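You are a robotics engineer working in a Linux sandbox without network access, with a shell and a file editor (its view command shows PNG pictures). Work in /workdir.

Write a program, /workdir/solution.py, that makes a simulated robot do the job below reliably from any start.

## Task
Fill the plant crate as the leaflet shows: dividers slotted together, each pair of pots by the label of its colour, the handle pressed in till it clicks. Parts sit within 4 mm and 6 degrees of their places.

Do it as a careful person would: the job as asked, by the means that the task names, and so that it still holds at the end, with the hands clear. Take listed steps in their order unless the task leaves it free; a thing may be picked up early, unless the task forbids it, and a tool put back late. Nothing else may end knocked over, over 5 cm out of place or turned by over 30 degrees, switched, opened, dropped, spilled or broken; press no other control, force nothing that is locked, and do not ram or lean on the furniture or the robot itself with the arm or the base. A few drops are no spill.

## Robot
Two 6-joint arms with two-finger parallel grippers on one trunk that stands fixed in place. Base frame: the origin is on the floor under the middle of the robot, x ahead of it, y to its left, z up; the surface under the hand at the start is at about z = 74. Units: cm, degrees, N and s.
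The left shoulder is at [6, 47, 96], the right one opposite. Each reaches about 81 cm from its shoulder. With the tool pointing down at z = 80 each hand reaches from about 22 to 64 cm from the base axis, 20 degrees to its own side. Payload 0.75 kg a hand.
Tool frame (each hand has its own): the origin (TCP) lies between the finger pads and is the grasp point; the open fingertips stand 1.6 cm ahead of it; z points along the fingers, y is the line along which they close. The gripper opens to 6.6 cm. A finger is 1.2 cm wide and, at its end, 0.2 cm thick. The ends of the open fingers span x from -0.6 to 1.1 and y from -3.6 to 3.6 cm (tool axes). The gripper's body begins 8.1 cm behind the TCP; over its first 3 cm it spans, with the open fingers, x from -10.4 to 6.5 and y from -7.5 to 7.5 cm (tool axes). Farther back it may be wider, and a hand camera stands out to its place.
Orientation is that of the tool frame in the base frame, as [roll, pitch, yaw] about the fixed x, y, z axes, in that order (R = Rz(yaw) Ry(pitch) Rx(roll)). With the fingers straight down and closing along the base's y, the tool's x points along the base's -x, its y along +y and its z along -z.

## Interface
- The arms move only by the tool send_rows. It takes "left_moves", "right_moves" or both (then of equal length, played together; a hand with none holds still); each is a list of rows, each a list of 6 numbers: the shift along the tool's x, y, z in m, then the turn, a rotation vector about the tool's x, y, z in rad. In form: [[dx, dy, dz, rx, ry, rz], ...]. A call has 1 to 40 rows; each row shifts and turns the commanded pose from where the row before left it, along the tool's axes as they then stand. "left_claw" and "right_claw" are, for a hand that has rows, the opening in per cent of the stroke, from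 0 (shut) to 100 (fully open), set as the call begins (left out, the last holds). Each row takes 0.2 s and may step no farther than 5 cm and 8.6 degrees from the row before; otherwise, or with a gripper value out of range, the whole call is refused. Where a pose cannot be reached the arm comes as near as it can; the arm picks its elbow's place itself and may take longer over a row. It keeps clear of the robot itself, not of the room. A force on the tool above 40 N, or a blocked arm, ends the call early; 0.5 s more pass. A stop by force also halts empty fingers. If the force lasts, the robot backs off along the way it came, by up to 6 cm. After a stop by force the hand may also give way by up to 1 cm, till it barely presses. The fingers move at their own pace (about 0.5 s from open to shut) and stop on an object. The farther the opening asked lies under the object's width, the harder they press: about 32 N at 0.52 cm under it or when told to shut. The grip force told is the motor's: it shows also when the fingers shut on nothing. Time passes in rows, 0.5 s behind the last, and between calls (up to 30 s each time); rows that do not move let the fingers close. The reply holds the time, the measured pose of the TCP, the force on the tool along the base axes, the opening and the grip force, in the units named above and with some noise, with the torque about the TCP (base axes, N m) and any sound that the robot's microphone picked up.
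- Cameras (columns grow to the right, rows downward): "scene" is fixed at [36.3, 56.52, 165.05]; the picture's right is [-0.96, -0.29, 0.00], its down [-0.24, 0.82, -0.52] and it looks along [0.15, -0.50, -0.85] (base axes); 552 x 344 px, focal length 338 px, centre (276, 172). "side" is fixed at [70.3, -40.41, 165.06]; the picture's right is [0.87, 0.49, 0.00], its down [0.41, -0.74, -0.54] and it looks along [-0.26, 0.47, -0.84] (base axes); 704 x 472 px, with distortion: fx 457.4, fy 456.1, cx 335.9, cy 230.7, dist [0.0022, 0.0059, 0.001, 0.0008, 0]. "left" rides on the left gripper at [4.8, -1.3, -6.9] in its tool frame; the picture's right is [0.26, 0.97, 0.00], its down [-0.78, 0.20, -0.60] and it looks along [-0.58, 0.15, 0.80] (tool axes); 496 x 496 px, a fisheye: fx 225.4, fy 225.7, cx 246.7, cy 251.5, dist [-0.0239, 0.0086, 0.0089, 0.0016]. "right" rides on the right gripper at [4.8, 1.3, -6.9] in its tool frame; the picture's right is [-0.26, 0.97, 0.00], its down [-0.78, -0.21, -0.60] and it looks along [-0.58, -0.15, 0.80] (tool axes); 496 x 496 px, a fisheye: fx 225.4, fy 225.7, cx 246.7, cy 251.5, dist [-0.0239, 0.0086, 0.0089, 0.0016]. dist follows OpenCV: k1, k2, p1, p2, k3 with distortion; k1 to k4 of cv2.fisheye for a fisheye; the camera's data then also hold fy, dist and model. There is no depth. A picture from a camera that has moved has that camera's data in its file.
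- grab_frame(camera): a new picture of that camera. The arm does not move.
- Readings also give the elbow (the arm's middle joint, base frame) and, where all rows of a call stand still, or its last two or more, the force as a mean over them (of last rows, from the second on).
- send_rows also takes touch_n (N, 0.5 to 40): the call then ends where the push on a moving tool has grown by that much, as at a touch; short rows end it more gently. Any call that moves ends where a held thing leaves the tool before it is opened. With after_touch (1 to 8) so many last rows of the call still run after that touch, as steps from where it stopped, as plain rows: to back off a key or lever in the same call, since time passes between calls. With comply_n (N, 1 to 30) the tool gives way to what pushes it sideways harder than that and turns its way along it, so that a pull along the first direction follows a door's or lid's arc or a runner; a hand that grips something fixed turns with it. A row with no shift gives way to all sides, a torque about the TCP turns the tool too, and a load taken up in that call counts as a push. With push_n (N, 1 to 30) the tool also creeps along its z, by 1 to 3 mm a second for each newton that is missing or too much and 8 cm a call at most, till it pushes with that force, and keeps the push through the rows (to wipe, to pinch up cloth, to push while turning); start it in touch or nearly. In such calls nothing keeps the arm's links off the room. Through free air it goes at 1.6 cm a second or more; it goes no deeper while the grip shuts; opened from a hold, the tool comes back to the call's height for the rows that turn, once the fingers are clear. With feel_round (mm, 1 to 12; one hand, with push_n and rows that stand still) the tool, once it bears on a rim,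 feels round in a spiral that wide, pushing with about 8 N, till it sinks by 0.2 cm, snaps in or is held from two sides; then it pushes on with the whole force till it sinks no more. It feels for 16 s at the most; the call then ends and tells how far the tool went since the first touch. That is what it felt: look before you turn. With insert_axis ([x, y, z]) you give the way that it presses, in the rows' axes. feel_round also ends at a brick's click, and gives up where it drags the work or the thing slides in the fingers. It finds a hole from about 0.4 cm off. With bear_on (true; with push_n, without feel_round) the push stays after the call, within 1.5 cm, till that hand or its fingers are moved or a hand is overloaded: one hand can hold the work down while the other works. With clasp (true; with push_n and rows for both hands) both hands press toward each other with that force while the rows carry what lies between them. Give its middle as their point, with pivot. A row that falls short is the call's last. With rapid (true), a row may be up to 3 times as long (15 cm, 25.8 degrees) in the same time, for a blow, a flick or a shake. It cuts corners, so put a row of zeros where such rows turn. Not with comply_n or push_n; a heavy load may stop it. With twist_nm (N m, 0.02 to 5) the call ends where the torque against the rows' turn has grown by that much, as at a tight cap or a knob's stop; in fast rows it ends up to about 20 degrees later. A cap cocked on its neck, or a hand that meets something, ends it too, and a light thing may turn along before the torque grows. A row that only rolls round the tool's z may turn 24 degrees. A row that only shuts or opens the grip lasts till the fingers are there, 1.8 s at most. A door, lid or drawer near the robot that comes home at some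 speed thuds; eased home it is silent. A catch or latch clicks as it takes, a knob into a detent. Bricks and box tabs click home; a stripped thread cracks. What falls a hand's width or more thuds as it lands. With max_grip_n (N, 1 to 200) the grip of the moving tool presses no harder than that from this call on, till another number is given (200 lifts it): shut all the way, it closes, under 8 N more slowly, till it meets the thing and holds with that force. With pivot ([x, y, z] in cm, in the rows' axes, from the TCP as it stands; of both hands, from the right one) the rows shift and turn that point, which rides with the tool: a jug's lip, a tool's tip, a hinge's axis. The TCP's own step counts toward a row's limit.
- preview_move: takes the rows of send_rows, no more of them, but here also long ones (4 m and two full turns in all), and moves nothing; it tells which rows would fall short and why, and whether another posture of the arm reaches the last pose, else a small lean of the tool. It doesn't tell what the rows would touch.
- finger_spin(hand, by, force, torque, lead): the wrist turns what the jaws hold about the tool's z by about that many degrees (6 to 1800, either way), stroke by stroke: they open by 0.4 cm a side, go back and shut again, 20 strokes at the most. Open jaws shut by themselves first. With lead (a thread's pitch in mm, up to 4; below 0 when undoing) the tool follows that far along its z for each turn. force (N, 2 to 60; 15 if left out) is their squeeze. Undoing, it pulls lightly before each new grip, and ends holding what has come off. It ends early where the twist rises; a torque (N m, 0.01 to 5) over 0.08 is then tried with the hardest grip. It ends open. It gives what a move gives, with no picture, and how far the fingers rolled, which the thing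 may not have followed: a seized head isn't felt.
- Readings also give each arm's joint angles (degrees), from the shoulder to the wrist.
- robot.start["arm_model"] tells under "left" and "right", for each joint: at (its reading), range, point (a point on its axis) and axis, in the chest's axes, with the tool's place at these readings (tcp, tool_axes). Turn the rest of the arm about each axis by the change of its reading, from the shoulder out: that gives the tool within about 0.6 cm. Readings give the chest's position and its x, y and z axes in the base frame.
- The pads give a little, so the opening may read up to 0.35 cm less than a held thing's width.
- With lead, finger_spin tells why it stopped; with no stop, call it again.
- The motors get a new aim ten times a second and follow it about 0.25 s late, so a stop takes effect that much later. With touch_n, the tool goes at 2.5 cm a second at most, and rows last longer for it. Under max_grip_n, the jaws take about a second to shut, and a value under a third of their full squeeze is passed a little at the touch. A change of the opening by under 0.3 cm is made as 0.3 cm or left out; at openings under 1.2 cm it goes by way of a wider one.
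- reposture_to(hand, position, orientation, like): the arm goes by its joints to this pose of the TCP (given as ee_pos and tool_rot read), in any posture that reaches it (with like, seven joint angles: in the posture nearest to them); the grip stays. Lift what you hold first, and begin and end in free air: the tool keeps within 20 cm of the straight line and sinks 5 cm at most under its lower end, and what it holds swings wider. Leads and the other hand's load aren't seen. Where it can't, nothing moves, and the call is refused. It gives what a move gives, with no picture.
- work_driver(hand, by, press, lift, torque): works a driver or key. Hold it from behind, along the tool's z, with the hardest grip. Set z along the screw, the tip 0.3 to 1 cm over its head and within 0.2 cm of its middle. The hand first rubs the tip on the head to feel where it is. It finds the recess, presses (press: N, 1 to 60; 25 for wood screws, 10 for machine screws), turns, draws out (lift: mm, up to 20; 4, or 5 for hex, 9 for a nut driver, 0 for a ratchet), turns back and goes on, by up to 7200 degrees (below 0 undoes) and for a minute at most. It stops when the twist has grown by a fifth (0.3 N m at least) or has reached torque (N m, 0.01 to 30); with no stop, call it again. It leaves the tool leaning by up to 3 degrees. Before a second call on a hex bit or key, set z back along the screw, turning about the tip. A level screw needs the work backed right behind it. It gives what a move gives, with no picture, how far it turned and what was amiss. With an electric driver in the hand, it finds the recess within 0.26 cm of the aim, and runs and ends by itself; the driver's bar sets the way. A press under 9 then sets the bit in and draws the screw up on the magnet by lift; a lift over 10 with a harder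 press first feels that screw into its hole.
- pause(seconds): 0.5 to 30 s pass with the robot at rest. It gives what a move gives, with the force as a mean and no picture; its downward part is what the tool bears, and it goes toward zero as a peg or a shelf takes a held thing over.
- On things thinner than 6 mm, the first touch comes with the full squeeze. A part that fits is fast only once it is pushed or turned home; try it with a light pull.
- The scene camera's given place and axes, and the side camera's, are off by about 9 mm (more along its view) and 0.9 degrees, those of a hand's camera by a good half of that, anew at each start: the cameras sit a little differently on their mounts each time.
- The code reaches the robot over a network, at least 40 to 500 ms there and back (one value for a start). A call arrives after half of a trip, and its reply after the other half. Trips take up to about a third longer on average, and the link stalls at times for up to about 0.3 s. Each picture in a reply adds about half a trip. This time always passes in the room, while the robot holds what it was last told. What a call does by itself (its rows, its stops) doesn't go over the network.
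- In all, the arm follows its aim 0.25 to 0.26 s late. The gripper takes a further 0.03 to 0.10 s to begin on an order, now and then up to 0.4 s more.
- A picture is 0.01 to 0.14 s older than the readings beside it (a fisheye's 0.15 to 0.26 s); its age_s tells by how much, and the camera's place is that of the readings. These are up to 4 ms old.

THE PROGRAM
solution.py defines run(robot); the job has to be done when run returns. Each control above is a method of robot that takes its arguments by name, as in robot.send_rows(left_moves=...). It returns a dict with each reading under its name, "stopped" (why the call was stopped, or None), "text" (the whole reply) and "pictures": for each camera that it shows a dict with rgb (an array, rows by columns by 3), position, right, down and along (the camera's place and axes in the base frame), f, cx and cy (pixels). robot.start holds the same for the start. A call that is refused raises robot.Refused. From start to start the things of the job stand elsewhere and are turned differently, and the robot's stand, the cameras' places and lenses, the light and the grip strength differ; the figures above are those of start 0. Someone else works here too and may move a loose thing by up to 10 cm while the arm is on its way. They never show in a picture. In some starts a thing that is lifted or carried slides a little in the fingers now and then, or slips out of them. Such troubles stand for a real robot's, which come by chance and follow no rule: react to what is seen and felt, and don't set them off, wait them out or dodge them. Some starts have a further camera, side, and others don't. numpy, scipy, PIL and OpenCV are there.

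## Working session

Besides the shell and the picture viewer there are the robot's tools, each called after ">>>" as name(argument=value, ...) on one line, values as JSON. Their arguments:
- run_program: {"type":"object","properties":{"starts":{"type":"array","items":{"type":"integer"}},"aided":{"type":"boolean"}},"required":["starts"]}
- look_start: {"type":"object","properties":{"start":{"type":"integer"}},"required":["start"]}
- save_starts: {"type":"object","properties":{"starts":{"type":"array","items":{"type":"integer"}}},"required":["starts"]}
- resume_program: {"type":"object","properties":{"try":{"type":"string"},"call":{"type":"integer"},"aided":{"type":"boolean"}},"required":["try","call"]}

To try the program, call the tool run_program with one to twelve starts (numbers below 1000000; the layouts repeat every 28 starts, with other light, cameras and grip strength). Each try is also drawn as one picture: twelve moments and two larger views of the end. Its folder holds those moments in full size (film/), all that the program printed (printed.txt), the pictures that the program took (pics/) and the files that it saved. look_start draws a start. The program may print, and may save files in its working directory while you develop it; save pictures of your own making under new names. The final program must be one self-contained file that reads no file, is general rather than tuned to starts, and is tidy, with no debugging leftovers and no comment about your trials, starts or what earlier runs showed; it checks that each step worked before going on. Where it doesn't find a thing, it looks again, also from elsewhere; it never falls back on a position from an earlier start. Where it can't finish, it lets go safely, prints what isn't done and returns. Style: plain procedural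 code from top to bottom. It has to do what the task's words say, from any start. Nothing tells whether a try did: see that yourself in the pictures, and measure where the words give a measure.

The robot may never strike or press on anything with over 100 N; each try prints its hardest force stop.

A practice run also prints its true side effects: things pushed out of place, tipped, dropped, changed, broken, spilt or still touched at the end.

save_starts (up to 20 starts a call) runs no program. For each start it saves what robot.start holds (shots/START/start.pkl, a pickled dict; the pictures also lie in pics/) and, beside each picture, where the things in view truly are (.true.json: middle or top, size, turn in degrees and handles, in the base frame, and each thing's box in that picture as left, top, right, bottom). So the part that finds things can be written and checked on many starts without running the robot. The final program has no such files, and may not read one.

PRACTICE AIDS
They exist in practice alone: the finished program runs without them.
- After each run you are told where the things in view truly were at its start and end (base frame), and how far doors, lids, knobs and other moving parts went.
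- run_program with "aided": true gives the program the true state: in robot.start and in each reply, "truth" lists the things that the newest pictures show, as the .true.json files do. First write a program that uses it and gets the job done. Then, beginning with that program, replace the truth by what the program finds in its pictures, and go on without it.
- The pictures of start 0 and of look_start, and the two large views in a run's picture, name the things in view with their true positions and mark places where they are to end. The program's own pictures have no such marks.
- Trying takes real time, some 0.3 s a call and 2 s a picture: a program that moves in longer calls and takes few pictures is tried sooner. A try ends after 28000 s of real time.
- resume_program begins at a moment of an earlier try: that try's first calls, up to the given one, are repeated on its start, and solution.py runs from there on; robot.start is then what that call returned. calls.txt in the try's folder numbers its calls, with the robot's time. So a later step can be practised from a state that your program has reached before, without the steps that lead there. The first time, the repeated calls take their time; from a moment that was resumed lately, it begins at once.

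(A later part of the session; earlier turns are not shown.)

```bash
cd /workdir; cat src/f_find.py src/g_look.py src/h_track.py
```

```text
# ---------------------------------------------------------------- finding things from afar

CELL = 0.5


def level_grid(half_x, half_y):
    x, y = np.meshgrid(np.arange(-half_x, half_x + 0.1, CELL), np.arange(-half_y, half_y + 0.1, CELL), indexing="ij")
    return np.stack([x, y, 0 * x], -1)


def top_view(picture, camera, points):
    """The picture's colours at a grid of points, and where it shows them."""
    points = carry(inverse(camera), points)
    return colours_at(picture, project(picture, points)), in_view(picture, points)


def blueness(colour):
    return (colour[..., 2] - colour[..., 0]) / (colour.sum(-1) + 60)


def find_rectangle(views, grid, half_x, half_y, margin, yaws):
    """Pose of the rectangle that stands out most from its margin in these top views (values, where seen)."""
    spots = level_grid(*[np.ceil(np.hypot(half_x, half_y) + margin)] * 2)
    best = (-np.inf, None)
    for yaw in yaws:
        outside = (np.abs(spots @ turn(z=yaw))[..., :2] - (half_x, half_y)).max(-1)
        inner, outer = ((outside > low) & (outside <= low + margin) for low in (-margin, 0))
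        score = 0
        for values, seen in views:
            means = []
            for band in (inner, outer):
                total, share = (cv2.filter2D(layer.astype(np.float32), -1, band / band.sum(),
                                             borderType=cv2.BORDER_CONSTANT) for layer in (values * seen, seen))
                means.append(total / (share + 1e-3))
            score = score + (means[0] - means[1]) * share
        at = np.unravel_index(np.argmax(score), score.shape)
        if score[at] > best[0]:
            best = (score[at], pose(grid[at], turn(z=yaw)))
    return best[1]


def guess_board(pictures):
    grid = level_grid(45, 75) + (48, 0, BOARD_TOP)
    views = []
    for picture in pictures:
        colour, seen = top_view(picture, camera_pose(picture), grid)
        views.append((blueness(colour), seen & (colour.max(-1) > 60)))
    return find_rectangle(views, grid, 16, 43, 4, range(-30, 31, 3))


# ---------------------------------------------------------------- keeping track of things
# job.things holds the shapes and job.poses the poses of all that is known; a hand's pose is its camera's.
# job.seats holds the pose in the crate of each part that is already in it.


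def shoot(job, hand):
    picture = job.robot.grab_frame(camera=hand.name)["pictures"][hand.name]
    hand.read = camera_pose(picture) @ inverse(hand.given_mount)
    return picture


def place_riders(job):
    """Brings the poses of what rides on a hand or in the crate up to date."""
    for hand in job.hands:
        job.poses[hand.name] = true_pose(hand) @ hand.mount
        job.things[hand.name] = gripper_shape(hand.gap, inverse(hand.mount))
        if hand.holds:
            job.poses[hand.holds] = true_pose(hand) @ hand.grip
    for name, seat in job.seats.items():
        job.poses[name] = job.poses["crate"] @ seat


def stays(job, name, shift, angle, at=(0, 0, 0)):
    """Belief that a thing is about where it is thought to be."""
    return tie("board", name, inverse(job.poses["board"]) @ job.poses[name], shift, angle, at)


def standing(job, name, shift, angle):
    return stays(job, name, (shift, shift, 0.01), (0.03, 0.03, angle))


def camera_stays(job, hand, shift, angle):
    return stays(job, hand.name, shift, angle, inverse(hand.mount)[:3, 3])


def counts(tally, name):
    return np.sum([(0, 0)] + [count for (_, thing), count in tally.items() if thing == name], axis=0)


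def share(tally, name):
    """Which share of a thing's edges in view was met; less where only a few were in view."""
    met, seen = counts(tally, name)
    return met / max(seen, 20)


def calibrate_camera(hand, shots):
    """Finds how the camera sits on the hand from the fingers' edges in these (picture, opening)."""
    things = {k: finger_edges(gap) for k, (_, gap) in enumerate(shots)}
    views = [(picture, "camera", [k]) for k, (picture, _) in enumerate(shots)]
    ties = [tie(0, "camera", hand.given_mount, 0.7, 0.35)]
    best = -1
    for reach in (20, 40, 60, 90):
        poses = {**dict.fromkeys(things, np.eye(4)), "camera": hand.given_mount}
        for width in (reach, reach // 2, 10):
            search(views, things, poses, ["camera"], ties, width)
        met, seen = np.sum(list(refine(views, things, poses, ["camera"], ties).values()), axis=0)
        if met / seen > best:
            best, hand.mount = met / seen, poses["camera"]
        if best > 0.85:
            break
    return best


def lookout(job, hand, along, yaw=0.0):
    """Tool pose from which a hand's camera overlooks the board's whole depth."""
    return reachable(hand, job.poses["board"] @ pose((-8, along, 21), facing(yaw, 20)), REACH - 1)


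def aimed_at(views, names):
    return [(picture, camera, names) for picture, camera, _ in views]


def locate_camera(job, hand, view, shift, angle):
    """Wide search for a camera's pose among known things, from further starting poses while few edges are met."""
    things, poses, camera = job.things, job.poses, hand.name
    belief, first = camera_stays(job, hand, shift, angle), poses[camera]
    random, best = np.random.default_rng(0), (0, first)
    for attempt in range(15):
        poses[camera] = nudge(first, random.normal(size=6) * belief[3] * 0.7 * (attempt > 0))
        for reach, part in ((60, 0.8), (25, 0.35), (10, 0.12)):
            search([view], things, poses, [camera], [camera_stays(job, hand, part * shift, part * angle)], reach)
        tally = refine([view], things, poses, [camera], [belief], (6, 4, 3, 2))
        met, seen = np.sum([(0, 0), *tally.values()], axis=0)
        best = max(best, (met / max(seen, 100), poses[camera]), key=lambda fit: fit[0])
        if best[0] > 0.62:
            break
    trace("locate", camera, attempt, round(best[0], 2))
    poses[camera] = best[1]
    return best[0]


def settle_base(job):
    """Sets the board, with all that is known on it, where both arms' readings agree best with their pictures."""
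    poses = job.poses
    ties = [tie("base", "board", poses["board"], (3, 3, 0.2), (0.2, 0.2, 4))]
    ties += [tie("base", hand.name, hand.read @ hand.mount, 0.4, 2.5, inverse(hand.mount)[:3, 3]) for hand in job.hands]
    poses["base"] = np.eye(4)
    for _ in range(3):
        apply_step(poses, ["base"], np.linalg.solve(*tie_equations(ties, poses, ["base"])))
    back = inverse(poses.pop("base"))
    for name in poses:
        poses[name] = back @ poses[name]
    for hand in job.hands:
        learn_bias(hand, poses[hand.name] @ inverse(hand.mount))


def find_crate(job, views):
    """Looks for the crate all over the board."""
    board = job.poses["board"]
    grid = level_grid(16, 43) + (0, 0, RIM / 2)
    tops = [top_view(picture, inverse(board) @ job.poses[camera], grid) for picture, camera, _ in views]
    tops = [(-blueness(colour), seen & (colour.max(-1) > 80)) for colour, seen in tops]
    job.poses["crate"] = board @ pose((0, 0, -RIM / 2)) @ find_rectangle(tops, grid, 7.5, 10.8, 2.5, range(-40, 41, 5))
    job.things["crate"] = crate_shape()
    views = aimed_at(views, ["crate"])
    for reach, shift, angle in ((30, 1.5, 5), (10, 0.4, 1.5)):
        search(views, job.things, job.poses, ["crate"], [standing(job, "crate", shift, angle)], reach)
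    return share(refine(views, job.things, job.poses, ["crate"], [standing(job, "crate", 1, 3)], (6, 4, 3, 2)), "crate")


def balanced(job, picture, camera, points):
    """Colours at these points, rid of the picture's cast by way of the board's blue, and where they are in view."""
    colour, seen = top_view(picture, job.poses[camera], carry(job.poses["board"], level_grid(16, 43)[::4, ::4]))
    blue = colour[seen & (blueness(colour) >= np.median(blueness(colour)[seen]))]
    colour, seen = top_view(picture, job.poses[camera], points)
    return colour * BOARD_BLUE / np.median(blue, axis=0), seen


def covered(eye, points, things, poses):
    """Which of these points have one of the things in front of them or right behind."""
    beyond = points + 8 * unit(points - eye)
    return hidden(eye, beyond.reshape(-1, 3), things, poses, -0.5).reshape(points.shape[:-1])


def lying(place, yaw):
    """Pose of a pot on its side on a level surface, its middle over this place, its plant toward yaw."""
    return pose(place, turn(z=yaw)) @ pose((0, 0, 2.03), turn(y=79.5)) @ pose((0, 0, -2.2))


def fit_pot(job, views, start, reach, shift):
    name = "pot"
    things, poses = {**job.things, name: pot_shape()}, {**job.poses, name: start}
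    views = aimed_at(views, [name])
    level = pose(rotation=start[:3, :3].T @ poses["board"][:3, :3])
    upright = start[2, 2] > 0.9
    for width, spread in ((reach, shift), (6, 0.3)):
        belief = [tie("board", name, inverse(poses["board"]) @ poses[name], (spread, spread, 0.03),
                      (0.1, 0.1, 0.1 if upright else 12 * spread), pose((0, 0, 2.2)) @ level)]
        search(views, things, poses, [name], belief, width)
    return share(refine(views, things, poses, [name], belief, (3, 2)), name), poses[name]


def tints(colour):
    """How far a balanced colour is that of a purple, green or yellow plant, or of clay: each from 0 to 1."""
    red, green, blue = np.moveaxis((colour + 5) / (colour + 5).sum(-1, keepdims=True), -1, 0)
    lead = [np.minimum(red, blue - 0.02) - green, green - np.maximum(red, blue) - 0.02,
            np.minimum(green - blue - 0.1, np.minimum(green - red + 0.12, red - green + 0.01)),
            np.minimum(red - green - 0.1, green - blue)]
    return np.clip(np.stack(lead, -1) / 0.03, 0, 1)


def tint_of(job, views, points, blind):
    """Votes for each of the three colours at these points, which the blind things may hide."""
    votes = np.zeros(3)
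    for picture, camera, _ in views:
        colour, seen = balanced(job, picture, camera, points)
        seen[seen] = ~hidden(job.poses[camera][:3, 3], points[seen], *blind)
        votes += tints(colour)[seen][:, :3].sum(0)
    return votes


def find_pots(job, views, count):
    """Up to so many pots that aren't known yet: their poses, and the votes for their plants' colours."""
    board = job.poses["board"]
    spots = level_grid(26, 53)[::2, ::2]
    grid = carry(board, spots + (0, 0, 3.3))
    eyes, signs, sights = [job.poses[camera][:3, 3] for _, camera, _ in views], [], []
    for eye, (picture, camera, _) in zip(eyes, views):
        colour, seen = balanced(job, picture, camera, grid)
        sights.append(seen & ~covered(eye, grid, job.things, job.poses))
        signs.append(tints(colour).max(-1) * sights[-1])
    found = []
    for _ in range(count + 8):
        merit = cv2.GaussianBlur(np.sum(signs, 0) / np.maximum(np.sum(sights, 0), 1), (0, 0), 1.4)
        at = np.unravel_index(np.argmax(merit), merit.shape)
        if len(found) == count or merit[at] < 0.15:
            break
        place = spots[at]
        floors = [z for z, possible in ((0, (np.abs(place[:2]) < (18, 45)).all()),
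                                        (-BOARD_THICKNESS, (np.abs(place[:2]) > (15, 42)).any())) if possible]
        fits = [fit_pot(job, views, board @ pose(place + (0, 0, z)), 24, 1.3) for z in floors]
        if max(met for met, _ in fits) < 0.6:
            fits += [fit_pot(job, views, board @ lying(place + (0, 0, z), yaw), 20, 1.0)
                     for z in floors for yaw in range(0, 360, 45)]
        met, T = max(fits, key=lambda fit: fit[0])
        middle = carry(T, (0, 0, 2.2))
        trace("  pot?", place[:2], round(merit[at], 2), round(met, 2), carry(inverse(board), middle), round(T[2, 2], 2))
        is_pot = met > 0.45 and all(np.linalg.norm(carry(other, (0, 0, 2.2)) - middle) > 3.5 for other, _ in found)
        if is_pot:
            clay = {"pot": shape([], pot_shape()["solids"][:1])}
            plant = np.vstack([level_grid(1.5, 1.5) * 0.8 + (0, 0, z) for z in (5, 5.8)])
            found.append((T, tint_of(job, views, carry(T, plant), ({**job.things, **clay}, {**job.poses, "pot": T}))))
        for eye, sign in zip(eyes, signs):
            sign[np.linalg.norm(spots - place, axis=-1) < 2] = 0
            sign[is_pot & covered(eye, grid, {"pot": pot_shape()}, {"pot": T})] = 0
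    return found


def note_grip(hand, grip):
    """Keeps a held part's pose in the tool, rid of what the flat pads rule out; only the round handle can roll."""
    rolls = hand.holds == "handle"
    off = step_between(np.eye(4), inverse(hand.grasp) @ inverse(grip)) * (1, 0, 1, rolls, 1, rolls)
    hand.grip = inverse(hand.grasp @ nudge(np.eye(4), off))


def gripped(job, hand, shift, angle):
    """Belief that a held part lies flat between the fingers, where it may have slid and swung."""
    axes, roll = inverse(hand.grip), 0.4
    if hand.holds == "handle":
        across = unit(axes[:3, 1] * (1, 0, 1))
        axes, roll = pose(axes[:3, 3], np.c_[(0, 1, 0), across, np.cross((0, 1, 0), across)]), angle
    return tie(hand.name, hand.holds, inverse(hand.mount) @ hand.grip, (shift, 0.04, shift), (roll, angle, 0.4), axes)


def find_again(job, views, belief):
    """Searches these views for the thing of a belief. Returns the share of its edges that is then met."""
    name = belief[1]
    views, reach = aimed_at(views, [name]), int(np.clip(50 * belief[3][:3].max(), 8, 60))
    search(views, job.things, job.poses, [name], [belief], reach)
    return share(refine(views, job.things, job.poses, [name], [belief], (4, 2)), name)


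def find_held(job, hand):
    """Finds a held part, searching wider if it has slid. Returns the belief about it."""
    name, tool = hand.holds, job.poses[hand.name] @ inverse(hand.mount)
    best = (0, tool @ hand.grip)
    for slides in ((1,), (3, 1), (8, 2.5)):
        job.poses[name] = tool @ hand.grip
        for slide in slides:
            met = find_again(job, job.views, gripped(job, hand, 0.15 * slide, 1.5 * slide))
        best = max(best, (met - 0.02 * slides[0], job.poses[name]), key=lambda fit: fit[0])
        if best[0] > 0.5:
            break
        trace("   held?", slides, round(met, 2))
    job.poses[name] = best[1]
    return gripped(job, hand, 0.2, 2)


def find_scene(job, hands):
    """Fits the cameras and the crate to the last pictures; a crate that has been moved is looked for afresh.
    Returns the beliefs about them."""
    things, poses, views = job.things, job.poses, job.views
    cameras, expected = [hand.name for hand in hands], dict(poses)
    ties = [camera_stays(job, hand, 0.3, 0.9) for hand in hands] + [standing(job, "crate", 0.4, 1.5)]
    for view, belief in zip(views, ties):
        search([view], things, poses, [view[1]], [belief], 18)
    search(aimed_at(views, ["crate"]), things, poses, ["crate"], ties[-1:], 20)
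    met, seen = counts(refine(views, things, poses, cameras + ["crate"], ties, (5, 3)), "crate")
    if seen > 50 and met < 0.4 * seen:
        fitted = dict(poses)
        poses.update(expected)
        refine(aimed_at(views, ["board"]), things, poses, cameras, ties[:-1], (12, 8, 5, 3))
        if find_crate(job, views) < 0.55:
            poses.update(fitted)
        trace("   CRATE?", met, seen, step_between(expected["crate"], poses["crate"]) * DEG)
        ties[-1] = standing(job, "crate", 0.4, 1.5)
    for name, seat in job.seats.items():
        poses[name] = poses["crate"] @ seat
    return ties


def look(job, hands, loose=()):
    """Takes a picture with each of these hands, and fits to them their poses, the crate, what the hands hold
    and the loose things, each given as a belief. Returns the share of each thing's edges that was met."""
    things, poses = job.things, job.poses
    job.views = views = [(shoot(job, hand), hand.name, ["board", "crate"]) for hand in hands]
    place_riders(job)
    ties = find_scene(job, hands) + list(loose)
    for belief in loose:
        find_again(job, views, belief)
    ties += [find_held(job, hand) for hand in hands if hand.holds]
    free = [belief[1] for belief in ties]
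    tally = refine(aimed_at(views, ["board"] + free[len(hands):]), things, poses, free, ties, (4, 3, 2, 2))
    met = {name: share(tally, name) for name in things}
    for hand in hands:
        tool = poses[hand.name] @ inverse(hand.mount)
        if hand.holds and met[hand.holds] > 0.35:
            trace_slide(hand, inverse(tool) @ poses[hand.holds])
            note_grip(hand, inverse(tool) @ poses[hand.holds])
        found, seen = np.sum([tally.get((hand.name, name), (0, 0)) for name in ("board", "crate")], axis=0)
        if found > max(15, 0.4 * seen):
            learn_bias(hand, tool)
    for name in set(free) & set(job.seats):
        if met[name] > 0.35:
            job.seats[name] = inverse(poses["crate"]) @ poses[name]
    place_riders(job)
    trace_look(job, tally)
    return met


def rack_parts():
    """The parts in the rack: shape, and pose on the board."""
    parts = {"long divider": (divider_shape(10, (-3.3, 3.3), False), pose((5, RACK_Y, 0.3))),
             "handle": (handle_shape(), pose((13, RACK_Y, 0.45), turn(y=-2)))}
    for name, x in (("first short divider", -3), ("second short divider", 1)):
        parts[name] = (divider_shape(6.7, (0,), True), pose((x, RACK_Y, 0.3)))
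    for k in range(3):
        parts[f"label {k + 1}"] = (label_shape(), pose((-11, RACK_Y + 7.5 * (k - 1), 0.3)))
    return parts


def racked(job, name):
    return stays(job, name, (0.05, 0.25, 0.02), (0.3, 1.0, 0.3))


def get_ready(job, hand, along, yaw):
    """Brings a hand over the board and finds how its camera sits on it. Returns a picture."""
    shots = [(job.robot.start["pictures"][hand.name], hand.gap)]
    stroke(hand, [lookout(job, hand, along, yaw)], TRAVEL, gap=2.0)
    for _ in range(3):
        shots.append((shoot(job, hand), hand.gap))
        set_gap(hand, STROKE)
        shots.append((shoot(job, hand), hand.gap))
        met = calibrate_camera(hand, shots)
        trace(hand.name, "cal", round(met, 2))
        if met > 0.6:
            return shots[-1][0]
        shots = []
        stroke(hand, [raised(true_pose(hand), 3)], gap=4.0)
    raise Trouble(f"the {hand.name} camera doesn't make out its fingers")


def survey(job):
    """Gets to know the arms and cameras, the board with its rack, and the crate."""
    job.things["board"], job.poses["board"] = board_shape(), guess_board(job.robot.start["pictures"].values())
    for name, (form, place) in rack_parts().items():
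        job.things[name], job.poses[name] = form, job.poses["board"] @ place
    left, right = job.hands
    pictures = [get_ready(job, left, 18, -10), get_ready(job, right, -12, 15)]
    place_riders(job)
    job.views = [(pictures[0], "left", ["board", "long divider"]), (pictures[1], "right", ["board", "crate"])]
    locate_camera(job, left, job.views[0], 2, 3.5)
    trace("crate", round(find_crate(job, job.views[:1]), 2))
    locate_camera(job, right, job.views[1], 2.5, 4)
    settle_base(job)


def forget(job, name):
    for record in (job.things, job.poses, job.seats, job.pots):
        record.pop(name, None)


def note_pots(job):
    """Adds the pots that the last pictures show and that aren't known yet."""
    for T, votes in find_pots(job, job.views, 6 - len(job.pots)):
        name = next(f"pot {k}" for k in range(1, 7) if f"pot {k}" not in job.pots)
        job.things[name], job.poses[name], job.pots[name] = pot_shape(), T, votes
        trace(name, carry(inverse(job.poses["board"]), T[:3, 3]), round(T[2, 2], 2), votes.round())


def gather_pots(job):
    """Looks over the board from one place after another till all six pots are known."""
    left, right = job.hands
    note_pots(job)
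    for hand, along, yaw in ((right, -30, 0), (right, -36, -35), (right, -20, 45), (left, 16, -45), (right, -12, -20),
                             (left, 30, 0), (right, -40, 30)):
        if len(job.pots) == 6:
            break
        travel(job, hand, [lookout(job, hand, along, yaw)], gap=STROKE)
        look(job, [hand])
        note_pots(job)
    if len(job.pots) < 6:
        raise Trouble("not all six pots are to be seen")
```

```bash
cd /workdir; cat src/i_handle.py src/k_run.py dev/harness.py
```

```text
# ---------------------------------------------------------------- handling
# A grasp is the tool's pose in a part's axes.

TRAVEL = 4.0
CRUISE = 11.5
SOFT_GRIP = 10
HARD_GRIP = 200
LEANS = np.arange(-20, 46)


def fingertips_at(place, rotation):
    return pose(place, rotation) @ pose((-0.28, 0, -TIP))


def aloft(job, hand, T, height):
    """T, raised till the fingertips and what they hold are that high over the board."""
    points = carry(hand.grip, job.things[hand.holds]["corners"]) if hand.holds else [(0, 0, TIP)]
    T = raised(T, max(0, job.poses["board"][2, 3] + height - carry(T, points)[:, 2].min()))
    return reachable(hand, T, REACH + 0.5)


def travel(job, hand, stops, height=CRUISE, **options):
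    """Up, across and down to these stops."""
    way = [aloft(job, hand, T, height) for T in (true_pose(hand), stops[0])]
    return stroke(hand, way + stops, [2.5, TRAVEL] + [2.0] * len(stops), **options)


@lru_cache
def leaning(grasp_at):
    return np.array([grasp_at(lean) for lean in LEANS])


def best_lean(hand, grasp_at, places, wish=0):
    """The lean nearest to the wish at which a kind of grasp is within reach at all of the part's places."""
    need = np.array([stretch(hand, T @ leaning(grasp_at)) for T in places])
    beyond = np.maximum(need - REACH, FOLDED - need).max(0).clip(0)
    return LEANS[np.argmin(100 * beyond + np.abs(LEANS - wish))]


def clearance(job, points, but):
    """About how far these points stay from the board and from all known things but those named."""
    least = points[:, 2].min() - job.poses["board"][2, 3] + BOARD_THICKNESS / 2
    for name in set(job.things) - {"left", "right", *but}:
        local = carry(inverse(job.poses[name]), points)
        least = min([least] + [(local @ planes[:, :3].T + planes[:, 3]).max(1).min()
                               for planes, _ in job.things[name]["solids"]])
    return least


def holding_at(job, hand, place, offset=(0, 0, 0), tilt=None, pivot=np.zeros(3)):
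    """Tool pose with the held part so far off a place in the crate, and tilted about a point of its own."""
    return job.poses["crate"] @ place @ pose(pivot + offset, tilt) @ pose(-pivot) @ inverse(hand.grip)


def feet_of(job, hand, place, feet):
    """How far the held part's feet are from where they would be at a place in the crate, in that place's axes."""
    return carry(inverse(job.poses["crate"] @ place) @ true_pose(hand) @ hand.grip, feet) - feet


def take(job, hand, name, grasp, belief, gap, width, force, height=CRUISE, tip=np.eye(4)):
    """Finds a part near its known place and shuts the fingers on it."""
    hover = reachable(hand, backed(job.poses[name] @ tip @ grasp, 4.5), REACH + 0.5)
    travel(job, hand, [hover], height, gap=gap)
    job.seats.pop(name, None)
    for _ in range(2):
        if look(job, [hand], [belief(job, name)])[name] < 0.4:
            hand.lost = name
            raise Trouble(f"the {name} is not where it was")
        T = job.poses[name] @ tip @ grasp
        if np.linalg.norm(carry(inverse(T), true_pose(hand)[:3, 3])[:2]) < 1.2:
            break
        move(hand, [reachable(hand, backed(T, 4.5), REACH + 0.5)], 0.5, 1.5)
    move(hand, [backed(T, 2.5), T], 0.3, 1.0)
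    trace("   grasp miss", step_between(T, true_pose(hand)) * MM)
    if miss(hand, T) < 0.8:
        set_gap(hand, 0, max_grip_n=force)
        trace("   gap", hand.gap)
    if abs(hand.gap - width) > 0.13 + 0.05 * width:
        let_go(job, hand, gap)
        raise Trouble(f"the fingers missed the {name}")
    hand.holds, hand.held_gap, hand.grasp = name, hand.gap, grasp
    note_grip(hand, inverse(true_pose(hand)) @ job.poses[name])
    look(job, [hand])


def let_go(job, hand, gap, back=4.5):
    """Opens the fingers and draws them back."""
    place_riders(job)
    hand.holds, hand.aim = None, hand.read
    set_gap(hand, gap)
    T = true_pose(hand)
    stroke(hand, [backed(T, 1.5), reachable(hand, backed(T, back), REACH + 0.5)], [0.8, 2.0])


def seated(job, name, shift, angle):
    return tie("crate", name, job.seats[name], shift, angle)


def leave_in(job, hand, gap, eyes, shift, angle):
    """Lets go of a part in the crate and finds how it stands there."""
    name = hand.holds
    job.seats[name] = inverse(job.poses["crate"]) @ true_pose(hand) @ hand.grip
    let_go(job, hand, gap)
    if look(job, eyes, [seated(job, name, shift, angle)])[name] < 0.35:
        hand.lost = name
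        raise Trouble(f"the {name} is not to be seen in the crate")


def off_seat(job, name, seat, points):
    """How far these points of a part in the crate are from their places, in the axes of its seat."""
    return carry(inverse(seat) @ job.seats[name], points) - points


def free_spots(job, hand, near, but, room):
    """Places on the board with so much room around them and within the hand's reach, the nearest first."""
    spots = carry(job.poses["board"], level_grid(12, 38)[::3, ::3].reshape(-1, 3))
    far = np.linalg.norm(spots - hand.points[SHOULDER], axis=1)
    spots = sorted(spots[(far > 42) & (far < 66)], key=lambda spot: np.linalg.norm(spot - near))
    return (spot for spot in spots if from_crate(job.poses["crate"], spot) > room
            and clearance(job, np.array([spot + (0, 0, room + 1)]), but) > room - 1e-6
            and all(np.linalg.norm(spot - job.poses[name][:3, 3]) > room + 3.5 for name in set(job.pots) - set(but)))


def set_down(job, hand, place, gap):
    """Sets the held part down on the board."""
    travel(job, hand, [raised(place, 1.5) @ inverse(hand.grip)], 7.0 if hand.holds in job.pots else CRUISE)
    look(job, [hand])
    stroke(hand, [raised(place, -0.25) @ inverse(hand.grip)], 0.5, True)
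    name = hand.holds
    let_go(job, hand, gap)
    job.poses[name] = place


# ---------------------------------------------------------------- the job


def take_stock(job):
    survey(job)
    look(job, job.hands, [racked(job, name) for name in rack_parts()])
    job.labels = label_colours(job)


def make_way(job):
    """Takes the left hand away from the crate."""
    travel(job, job.hands[0], [lookout(job, job.hands[0], 24, -45)], gap=STROKE)


def recover(job):
    """After a step has failed: finds again what a hand has lost."""
    for hand in job.hands:
        name, hand.lost = hand.lost, None
        if name in job.pots:
            forget(job, name)
            gather_pots(job)


def persist(job, step, *details):
    """Does a step, and does it again where it fails."""
    for tries_left in range(4, -1, -1):
        try:
            recover(job)
            return step(job, *details)
        except Trouble as trouble:
            trace("TROUBLE", job.robot.n, trouble)
            checkpoint(job)
            if not tries_left:
                raise


def withdraw(job):
    """Sets down whatever the hands still hold, and lifts them clear."""
    for hand in job.hands:
        if hand.holds:
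            let_go(job, hand, STROKE)
        stroke(hand, [aloft(job, hand, raised(true_pose(hand), 3), 16)])


def run(robot):
    job = new_job(robot)
    do_steps(job, 0)


def do_steps(job, first):
    steps = [("finding the kit", take_stock), ("finding the pots", gather_pots),
             ("bringing the crate within reach", shift_crate),
             ("first short divider", fit_divider, "first short divider", short_seat(-3.3), short_grasp, 6.7, 0.2),
             ("second short divider", fit_divider, "second short divider", short_seat(3.3), short_grasp, 6.7, 0.2),
             ("long divider", fit_divider, "long divider", pose((0, 0, FLOOR)), long_grasp, 10, -0.2, -5),
             ("making way for the pots", make_way)]
    steps += [(f"{colour} pot", plant_pot, index) for index, (colour, _) in enumerate(CELLS)]
    steps += [("centring the pots", check_pots)]
    steps += [(f"{colour} label", fit_label, colour) for colour in reversed(ROWS)]
    steps += [("handle", fit_handle), ("pressing the handle home", press_handle)]
    for done, (what, *step) in enumerate(steps):
        if done < first:
            continue
        try:
            persist(job, *step)
            trace("STEP", done, what, end=" ")
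            checkpoint(job)
        except (Trouble, job.robot.Refused) as trouble:
            report(f"Stopped, as {trouble}. Not done: {', '.join(step[0] for step in steps[done:])}.")
            break
    withdraw(job)

# ---- development harness
import pickle,time,os
np.set_printoptions(suppress=True,linewidth=220,precision=2)
DEG=np.array([1,1,1,57.3,57.3,57.3]); MM=np.array([10,10,10,57.3,57.3,57.3])
_print=print
def print(*a,**k):
    with open('log.txt','a') as f: _print(*a,**k,file=f)
class Counted:
    def __init__(s,robot,n=0): s.robot,s.n,s.start,s.Refused,s.last=robot,n,robot.start,robot.Refused,robot.start
    def __getattr__(s,k):
        f=getattr(s.robot,k)
        def g(**a):
            r=f(**a); s.n+=1; s.last=r if 'time' in r else s.last
            if r.get('truth'): s.truth=r['truth']
            if r.get('stopped'): print('  STOP',s.n,r['stopped'])
            for key in r:
                if not key.startswith(('left_','right_','chest')) and 'allow a turn' not in key and key not in ('time','text','stopped','pictures','truth','taken'): print('  KEY',s.n,key,str(r[key])[:150])
            return r
        return g
def draw(pic,cam,things,poses,names=None,s=2):
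    im=cv2.resize(pic['rgb'][:,:,::-1],None,fx=s,fy=s,interpolation=cv2.INTER_CUBIC)
    for n in names or things:
        if not len(things[n]['edges']): continue
        l=scan(pic,cam,n,things,poses,2)
        if l is None: continue
        o,t=nearest_edges(l['strength'])
        for (u,v),oo,tt in zip(l['uv'],o,t):
            cv2.circle(im,(int((u+.5)*s*16-8),int((v+.5)*s*16-8)),int(7*s),(0,255,0) if abs(oo)<.9 and tt>.3 else (0,0,255),-1,cv2.LINE_AA,4)
    return im
def frozen(job):
    hands=[SimpleNamespace(**{k:v for k,v in vars(h).items() if k!='robot'}) for h in job.hands]
    d={k:v for k,v in vars(job).items() if k not in('robot','hands','views')}
    d['views']=[({k:v for k,v in p.items() if k!='smooth'},c,n) for p,c,n in job.views]
    return dict(d,hands=hands,n=job.robot.n)
VERB=1
def trace_look(job,tally):
    if VERB: print(f'  look {job.robot.n}',' '.join(f'{c[0]}:{n.split()[0][:5]} {a}/{b}' for (c,n),(a,b) in tally.items()))
    pickle.dump(frozen(job),open(f'look_{job.robot.n:03d}.pkl','wb'))
def checkpoint(job):
    pickle.dump(frozen(job),open(f'look_{job.robot.n:03d}.pkl','wb')); print('checkpoint',job.robot.n)
def thaw(robot,path):
    d=pickle.load(open(path,'rb')); robot=Counted(robot,d.pop('n')); job=SimpleNamespace(**d,robot=robot)
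    for h in job.hands: h.robot=robot; vars(h).setdefault('heard',''); vars(h).setdefault('lost',None)
    job.things.update({n:f for n,(f,_) in rack_parts().items()}); job.things.update(board=board_shape(),crate=crate_shape()); job.things.update({n:pot_shape() for n in job.pots if n in job.things})
    return job
def true_of(job,word): return [(t['centre'],t['yaw'],t['tilt']) for t in getattr(job.robot,'truth',[]) if word in t['name']]
def new_job(robot):
    robot=Counted(robot)
    return SimpleNamespace(robot=robot,hands=[make_hand(robot,n) for n in('left','right')],things={},poses={},seats={},pots={},views=[])
def report(t): _print(t); print(t)
def trace(*a,**k): print(*a,**k)
def trace_slide(hand,grip):
    d=step_between(hand.grip,grip)*MM; tcp=(inverse(grip)[:3,3]-inverse(hand.grip)[:3,3])*10
    if np.abs(tcp).max()>2.5 or np.abs(d[3:]).max()>2.5: print('   SLIDE',hand.holds,tcp,d[3:])
```

```bash
cd /workdir; cat src/j_task.py
```

```text
# ---------------------------------------------------------------- grasps and seats

CELLS = [(colour, pose((x, y, FLOOR))) for colour, y in ROWS.items() for x in (3.3, -3.3)]
SOCKET_DEPTH = 2.2
POT_WIDTH = 4.42


def short_grasp(lean):
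    return fingertips_at((0, 2.0, 0.9), facing(-90, lean))


def long_grasp(lean):
    return fingertips_at((0, 5.2, 1.35), facing(-90, lean))


def label_grasp(lean):
    return fingertips_at((0, lean / 50, 6.6 + lean / 60), facing(-90, lean))


def wall_grasp(lean):
    return fingertips_at((-6.96, min(5.0, lean / 3), RIM - 1.6), facing(-90, lean))


def handle_grasp(lean):
    return pose((0, 1.0, HANDLE_BAR), turn(y=-lean) @ facing(-90, -4)) @ pose((-0.28, 0, -0.2))


def press_grasp(lean):
    """The fingertips astride the handle's bar."""
    return pose((0, 0, HANDLE_BAR + 0.85), facing(-90, lean)) @ pose((-0.775 if lean > 0 else 0.2, 0, -TIP))


def pot_grasp(lean):
    return pose((0, 0, 3.9), facing(0, lean)) @ pose((-0.2, 0, -0.8))


def short_seat(y):
    return pose((0, y, FLOOR), turn(z=90))


def label_seat(colour):
    return pose((6.97, ROWS[colour], FLOOR))


def turned_to(hand, T, yaw=0.0):
    """An upright pot's pose, turned so that its x points away from the hand's shoulder, or by yaw beside that."""
    away = T[:2, 3] - hand.points[SHOULDER, :2]
    return pose(T[:3, 3], turn(z=np.degrees(np.arctan2(away[1], away[0])) + yaw - heading(T)) @ T[:3, :3])


# ---------------------------------------------------------------- pots


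def upright(job, name):
    return job.poses[name][2, 2] > 0.9


def pot_stays(job, name):
    level = pose((0, 0, 2.2), job.poses[name][:3, :3].T @ job.poses["board"][:3, :3])
    return stays(job, name, (0.6, 0.6, 0.02), (0.05, 0.05, 0.1 if upright(job, name) else 8), level)


def room_for(job, name, T, gap):
    return clearance(job, carry(T, gripper_points(gap)), [name])


def pick_pot(job, hand, name, place):
    """Takes an upright pot by its rim, with a lean that also reaches that place, from a side that leaves room."""
    gap, options = 5.8 if from_crate(job.poses["crate"], job.poses[name][:3, 3]) < 1 else STROKE, []
    for yaw in range(-60, 61, 15):
        T = turned_to(hand, job.poses[name], yaw)
        lean = best_lean(hand, pot_grasp, [T, place], 10)
        cramped = max(0, 0.7 - room_for(job, name, T @ pot_grasp(lean), gap))
        beyond = max(0, stretch(hand, T @ pot_grasp(lean)) - REACH)
        options.append((abs(yaw) / 3 + abs(lean - 10) + 60 * (cramped + beyond), T, lean))
    _, job.poses[name], lean = min(options, key=lambda option: option[0])
    job.seats.pop(name, None)
    take(job, hand, name, pot_grasp(lean), pot_stays, gap, POT_WIDTH, SOFT_GRIP, 8.5)


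def pick_lying_pot(job, hand, name):
    """Takes a pot that lies on its side with a slant at which the hand can stand it up. Returns where it can."""
    T, options = job.poses[name], []
    for slant in range(35, 66, 5):
        for flip, grasp in enumerate((pot_grasp(slant), pose(rotation=turn(z=180)) @ pot_grasp(-slant))):
            ways = [T @ grasp, backed(T @ grasp, 4.5), raised(T @ grasp, 6)]
            if all(attainable(hand, way) for way in ways):
                cramped = max(0, 1.5 - room_for(job, name, T @ grasp, STROKE))
                options.append((abs(slant - 47) + 10 * flip + 30 * cramped, grasp))
    for _, grasp in sorted(options, key=lambda option: option[0]):
        for spot in free_spots(job, hand, T[:3, 3], [name], 5):
            for yaw in (0, -30, 30, -60, 60, -90, 90, -120, 120, 180):
                place = turned_to(hand, pose(spot, job.poses["board"][:3, :3]), yaw)
                swing = np.linalg.norm(rotvec(place[:3, :3] @ T[:3, :3].T))
                if (swing < 2.4 and room_for(job, name, place @ grasp, STROKE) > 1.2
                        and all(attainable(hand, way) for way in (place @ grasp, raised(place @ grasp, 7)))):
                    take(job, hand, name, grasp, pot_stays, STROKE, POT_WIDTH, SOFT_GRIP, 8.5)
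                    return place
    raise Trouble("a pot lies where the hand can't stand it up")


def stand_up(job, name):
    hand = job.hands[1]
    set_down(job, hand, pick_lying_pot(job, hand, name), STROKE)
    travel(job, hand, [reachable(hand, turned_to(hand, job.poses[name]) @ backed(pot_grasp(10), 9))])
    look(job, [hand])
    forget(job, name)
    gather_pots(job)


def park_pot(job, name, goal):
    """Sets a pot down on the nearest free spot out of the crate's way."""
    hand = job.hands[1]
    spots = free_spots(job, hand, job.poses[name][:3, 3], [name], 5)
    spot = next((spot for spot in spots if from_way(job, goal, spot) > 6), None)
    if spot is None:
        raise Trouble("there is no room for a pot beside the crate")
    place = turned_to(hand, pose(spot, job.poses["board"][:3, :3]))
    pick_pot(job, hand, name, place)
    set_down(job, hand, place, STROKE)
    if look(job, [hand], [pot_stays(job, name)])[name] < 0.4:
        hand.lost = name
        raise Trouble("a pot didn't stay where it was set down")


def pot_for(job, index):
    """The pot for a cell: each goes by its colour, and one that is in a cell keeps it."""
    names = list(job.pots)
    merit = [[job.pots[name][list(ROWS).index(colour)] / (job.pots[name].sum() + 5)
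              + 0.3 * (np.linalg.norm((job.poses["crate"] @ cell - job.poses[name])[:3, 3]) < 2)
              for name in names] for colour, cell in CELLS]
    return names[linear_sum_assignment(merit, maximize=True)[1][index]]


def pot_error(job, name, cell):
    return np.linalg.norm(off_seat(job, name, cell, np.zeros(3))[:2]) if name in job.seats else np.inf


def plant_pot(job, index):
    left, right = job.hands
    cell = CELLS[index][1]
    for name in list(job.pots):
        if not upright(job, name):
            stand_up(job, name)
    name = pot_for(job, index)
    if pot_error(job, name, cell) < 0.27:
        return
    seat = inverse(job.poses["crate"]) @ turned_to(right, job.poses["crate"] @ cell)
    pick_pot(job, right, name, job.poses["crate"] @ raised(seat, 3))
    travel(job, right, [holding_at(job, right, seat, (0, 0, 3.6))], 7.5)
    look(job, [right])
    for _ in range(3):
        move(right, [holding_at(job, right, seat, (0, 0, 0.4))], 0.2, 0.8)
        look(job, [right])
        off = feet_of(job, right, seat, np.zeros(3))
        trace("   pot over", off * 10)
        if np.linalg.norm(off[:2]) < 0.18:
            break
    stroke(right, [holding_at(job, right, seat, (0, 0, -0.15))], 0.3, True)
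    leave_in(job, right, 5.8, [right], (0.3, 0.3, 0.05), 0.3)
    trace(name, "seated", step_between(seat, job.seats[name]) * MM)
    if pot_error(job, name, cell) > 0.27:
        raise Trouble("a pot stands off the middle of its cell")


def check_pots(job):
    """Looks at all six pots in the crate, and sets right those that have been pushed."""
    left, right = job.hands
    travel(job, right, [reachable(right, turned_to(right, job.poses["crate"]) @ pose((-4, 0, 14), facing(0, 10)))],
           gap=STROKE)
    look(job, [right], [seated(job, name, (0.15, 0.15, 0.03), 0.2) for name in job.pots])
    trace("pots", [round(10 * pot_error(job, pot_for(job, k), cell), 1) for k, (_, cell) in enumerate(CELLS)])
    for index, (_, cell) in enumerate(CELLS):
        if pot_error(job, pot_for(job, index), cell) > 0.31:
            plant_pot(job, index)


# ---------------------------------------------------------------- the crate


def from_crate(crate, points):
    """How far these points are from the crate's walls and sockets, seen from above."""
    local = np.abs(carry(inverse(crate), points))[..., :2]
    return np.min([np.linalg.norm(np.maximum(local - half, 0), axis=-1) for half in ((7.5, 10.8), (1.4, 13))], axis=0)


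def from_way(job, goal, points):
    """How far these points are from the area that the crate sweeps on its way to the goal."""
    step = step_between(job.poses["crate"], goal)
    return np.min([from_crate(nudge(job.poses["crate"], step * part), points) for part in np.linspace(0, 1, 12)], axis=0)


def awkwardness(job, crate):
    """How much the hands must lean to fill the crate at this pose; up to 1 is fine."""
    left, right = job.hands
    return max(best_lean(left, short_grasp, [crate @ short_seat(-3.3)]) / 26,
               best_lean(left, label_grasp, [crate @ label_seat("yellow")]) / 34,
               best_lean(right, pot_grasp, [turned_to(right, crate @ CELLS[0][1])]) / 30, 0.6)


def work_place(job):
    """Pose of the crate on the board at which the arms reach all that goes into it without much lean."""
    board, best = job.poses["board"], (np.inf, None)
    rack = carry(board, [(x, RACK_Y - 10.5, 0) for x in (-12, -11, -10, 5)])
    for x in np.arange(-9.5, 2, 0.5):
        for y in np.arange(-10, 7, 0.5):
            for yaw in (0, 4, 8, 12):
                crate = board @ pose((x, y, 0), turn(z=yaw))
                way = np.linalg.norm(crate[:2, 3] - job.poses["crate"][:2, 3])
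                cost = awkwardness(job, crate) + 0.005 * way + 0.002 * yaw + 0.03 * max(0, -8 - x + yaw / 6)
                if cost < best[0] and from_crate(crate, rack).min() > 1.0:
                    best = (cost, crate)
    return best[1]


def watch_pose(job, crate):
    """Where the right hand is out of the way and has the crate in view."""
    return reachable(job.hands[1], crate @ pose((-9, -19, 14), facing(50, 25)))


def shift_crate(job):
    """Draws the crate by its near wall to where both arms reach it well."""
    left, right = job.hands
    goal = work_place(job)
    for name in list(job.pots):
        if from_way(job, goal, job.poses[name][:3, 3]) < 4 and not upright(job, name):
            stand_up(job, name)
        if from_way(job, goal, job.poses[name][:3, 3]) < 4:
            park_pot(job, name, goal)
    travel(job, right, [watch_pose(job, goal)], gap=STROKE)
    grasp = wall_grasp(best_lean(left, wall_grasp, [job.poses["crate"], goal]))
    travel(job, left, [reachable(left, raised(job.poses["crate"] @ grasp, 4.5), REACH + 0.5)], gap=3.6)
    expected = job.poses["crate"]
    look(job, [left, right])
    if np.abs(step_between(expected, job.poses["crate"])).max() > 1:
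        raise Trouble("the crate has been moved")
    move(left, [raised(job.poses["crate"] @ grasp, 2.5), job.poses["crate"] @ grasp], 0.35, 1.0)
    set_gap(left, 0, max_grip_n=HARD_GRIP)
    trace("   gap", left.gap)
    if abs(left.gap - 1.05) < 0.25:
        grip = inverse(true_pose(left)) @ job.poses["crate"]
        stroke(left, [raised(true_pose(left), 0.3), raised(goal, 0.3) @ inverse(grip), goal @ inverse(grip)],
               [0.3, 1.2, 0.3], True)
        now = inverse(job.poses["board"]) @ true_pose(left) @ grip
        job.poses["crate"] = job.poses["board"] @ pose((*now[:2, 3], 0), turn(z=heading(now)))
    let_go(job, left, 3.6)
    look(job, [left, right])
    trace("crate at", step_between(goal, job.poses["crate"]) * DEG, awkwardness(job, goal), awkwardness(job, job.poses["crate"]))
    if awkwardness(job, job.poses["crate"]) > max(0.9, awkwardness(job, goal) + 0.15):
        raise Trouble("the crate didn't come within reach")


# ---------------------------------------------------------------- dividers, labels and handle


def fetch(job, name, mouth, grasp_at, lean, width, gap, tip=0.0):
    """Takes a part from where it stands and brings it over its opening in the crate."""
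    left, right = job.hands
    if miss(right, watch_pose(job, job.poses["crate"])) > 3:
        travel(job, right, [watch_pose(job, job.poses["crate"])], gap=STROKE)
    if left.holds != name:
        tip = pose(rotation=turn(y=tip))
        places = [raised(job.poses[name] @ tip, 3), job.poses["crate"] @ raised(mouth, 0.6)]
        take(job, left, name, grasp_at(best_lean(left, grasp_at, places, lean)), racked, gap, width, HARD_GRIP, tip=tip)
        stroke(left, [raised(true_pose(left), 3.4)], 0.7)
    travel(job, left, [holding_at(job, left, mouth, (0, 0, 2.0))])
    look(job, [left, right])
    checkpoint(job)


def entered(job, mouth, feet):
    """Tells whether the held part's feet are in their openings."""
    look(job, job.hands)
    off = feet_of(job, job.hands[0], mouth, feet)
    trace("   entered", off.ravel() * 10)
    return off[:, 2].max() < -0.4 and np.abs(off[:, :2]).max() < 0.4


def draw_out(job, mouth, feet):
    """Lifts the held part till its feet are clear of their openings."""
    left = job.hands[0]
    left.aim = left.read
    stroke(left, [raised(true_pose(left), 1.2 - feet_of(job, left, mouth, feet)[:, 2].min())], 0.7, True)


def tip_in(job, mouth, feet, edge, sway):
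    """Tilts the held plate, sets its low edge down short of the opening, slides it across and to and fro
    so that it drops in, and stands it up."""
    left, side = job.hands[0], np.sign(edge)
    pivot, tilt = np.array([edge, 0, 0]), turn(y=15 * side)
    move(left, [holding_at(job, left, mouth, (-0.25 * side, 0, 0.6), tilt, pivot)], 0.25, 1.0)
    look(job, [left])
    trace("   hover", feet_of(job, left, mouth, feet + pivot).ravel() * 10)
    way = [(-0.25, 0, 0.3), (-0.25, 0, -0.4), (0.3, 0, -0.6), (0.25, sway, -0.7), (0.2, -sway, -0.8)]
    stops = [holding_at(job, left, mouth, (x * side, y, z), tilt, pivot) for x, y, z in way]
    stops.append(holding_at(job, left, mouth, (0.05 * side, 0, -1.2)))
    stroke(left, stops, [0.3, 0.25, 0.15, 0.2, 0.2, 0.4], True)
    return entered(job, mouth, feet)


def lower_plate(job, seat, feet):
    """Lowers the held plate, wiggling it where it catches. Tells whether it reached its seat."""
    left, wiggle = job.hands[0], []
    for attempt in range(4):
        way = wiggle + [(0, 0, -0.35 - 0.15 * attempt)]
        stroke(left, [holding_at(job, left, seat, offset) for offset in way], 0.3, True)
        look(job, job.hands)
        off = feet_of(job, left, seat, feet)
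        trace("   lowered", off.ravel() * 10)
        if off[:, 2].max() < 0.3 and off[:, 2].mean() < 0.17:
            return True
        size, depth = 0.2 + 0.05 * attempt, off[:, 2].mean() - 0.7
        wiggle = [(x * size, y * size, depth) for x, y in ((0, 1), (0, -1), (1, 0), (-1, 0), (1, 1), (-1, -1))]
    return False


def fit_plate(job, name, seat, feet, edge, sway):
    """Brings the held divider or label into its seat and leaves it there."""
    mouth = raised(seat, RIM - FLOOR)
    for _ in range(5):
        if tip_in(job, mouth, feet, edge, sway) and lower_plate(job, seat, feet):
            break
        draw_out(job, mouth, feet)
    else:
        raise Trouble(f"the {name} doesn't go in")
    leave_in(job, job.hands[0], 2.0, job.hands, (0.07, 0.07, 0.2), 1.0)
    trace(name, "seated", step_between(seat, job.seats[name]) * MM)
    if off_seat(job, name, seat, feet)[:, 2].mean() > 0.27:
        raise Trouble(f"the {name} stands too high")


def fit_divider(job, name, seat, grasp_at, half, edge, tip=0.0):
    fetch(job, name, raised(seat, RIM - FLOOR), grasp_at, 10, 0.33, 2.4, tip)
    fit_plate(job, name, seat, np.array([(0, half, 0), (0, -half, 0)]), edge, 0.3)


def fit_label(job, colour):
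    name, seat = job.labels[colour], label_seat(colour)
    fetch(job, name, raised(seat, RIM - FLOOR), label_grasp, 16, 0.22, 2.4)
    fit_plate(job, name, seat, np.zeros((1, 3)), -0.145, 0.0)


def fit_handle(job):
    """Stands the handle in its sockets."""
    left, right = job.hands
    mouth, feet = pose((0, 0, SOCKET_TOP)), np.array([(0, HANDLE_LEG, 0), (0, -HANDLE_LEG, 0)])
    fetch(job, "handle", mouth, handle_grasp, 15, 1.72, 4.5)
    for _ in range(5):
        for _ in range(3):
            move(left, [holding_at(job, left, mouth, (0, 0, 0.5))], 0.15, 0.5)
            look(job, job.hands)
            trace("   hover", feet_of(job, left, mouth, feet).ravel() * 10)
            if np.abs(feet_of(job, left, mouth, feet)[:, :2]).max() < 0.2:
                break
        stroke(left, [holding_at(job, left, mouth, (0, 0, -1.1))], 0.25, True)
        if entered(job, mouth, feet):
            break
        draw_out(job, mouth, feet)
    else:
        raise Trouble("the handle doesn't go into its sockets")
    left.heard = ""
    stroke(left, [holding_at(job, left, mouth, (0, 0, -SOCKET_DEPTH - 0.4))], 0.4, True)
    look(job, job.hands)
    leave_in(job, left, 4.5, job.hands, 0.15, 1.0)
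    trace("handle seated", step_between(raised(mouth, -SOCKET_DEPTH), job.seats["handle"]) * MM)
    if off_seat(job, "handle", mouth, feet)[:, 2].max() > -1:
        raise Trouble("the handle doesn't stand in both sockets")


def press_handle(job):
    """Presses on the handle's bar, harder and harder, till it clicks."""
    left, right = job.hands
    if "snap" in left.heard:
        return
    grasp = press_grasp(best_lean(left, press_grasp, [raised(job.poses["handle"], 2)], 5))
    move(left, [raised(job.poses["handle"] @ grasp, 2)], 0.5, 1.5, gap=1.1)
    look(job, job.hands, [seated(job, "handle", 0.1, 0.7)])
    move(left, [raised(job.poses["handle"] @ grasp, 0.4)], 0.2, 0.6)
    stroke(left, [raised(job.poses["handle"] @ grasp, -0.3)], 0.3, True)
    top = left.read
    for force in range(12, 45, 6):
        reply = send(left, [command_for(left, top, left.joints, push=force + more) for more in (-4, -2, 0, 0)])
        trace("   press", force, step_between(top, left.read) * MM, reply["left_contact_force"], left.gap)
        if "snap" in left.heard or reply["short"] or left.read[2, 3] < top[2, 3] - 2:
            break
    send(left, [command_for(left, top, left.joints, push=push) for push in (force / 2, 0)])
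    left.aim = top
    stroke(left, [raised(true_pose(left), 4)], 1.5)
    look(job, job.hands, [seated(job, "handle", 0.15, 1.0)])
    trace("handle pressed", step_between(pose((0, 0, SOCKET_TOP - SOCKET_DEPTH)), job.seats["handle"]) * MM, left.heard)
    if "snap" not in left.heard:
        raise Trouble("the handle hasn't clicked")


def label_colours(job):
    """Which label has which colour."""
    head = np.array([(0, y, z) for y in np.linspace(-1.6, 1.6, 7) for z in (6.8, 7.4, 8.0)])
    names = [name for name in job.things if name.startswith("label")]
    votes = np.array([tint_of(job, job.views, carry(job.poses[name], head),
                              ({key: thing for key, thing in job.things.items() if key != name}, job.poses))
                      for name in names])
    trace("label votes", votes.round().tolist())
    return {list(ROWS)[colour]: names[k] for k, colour in zip(*linear_sum_assignment(votes, maximize=True))}
```

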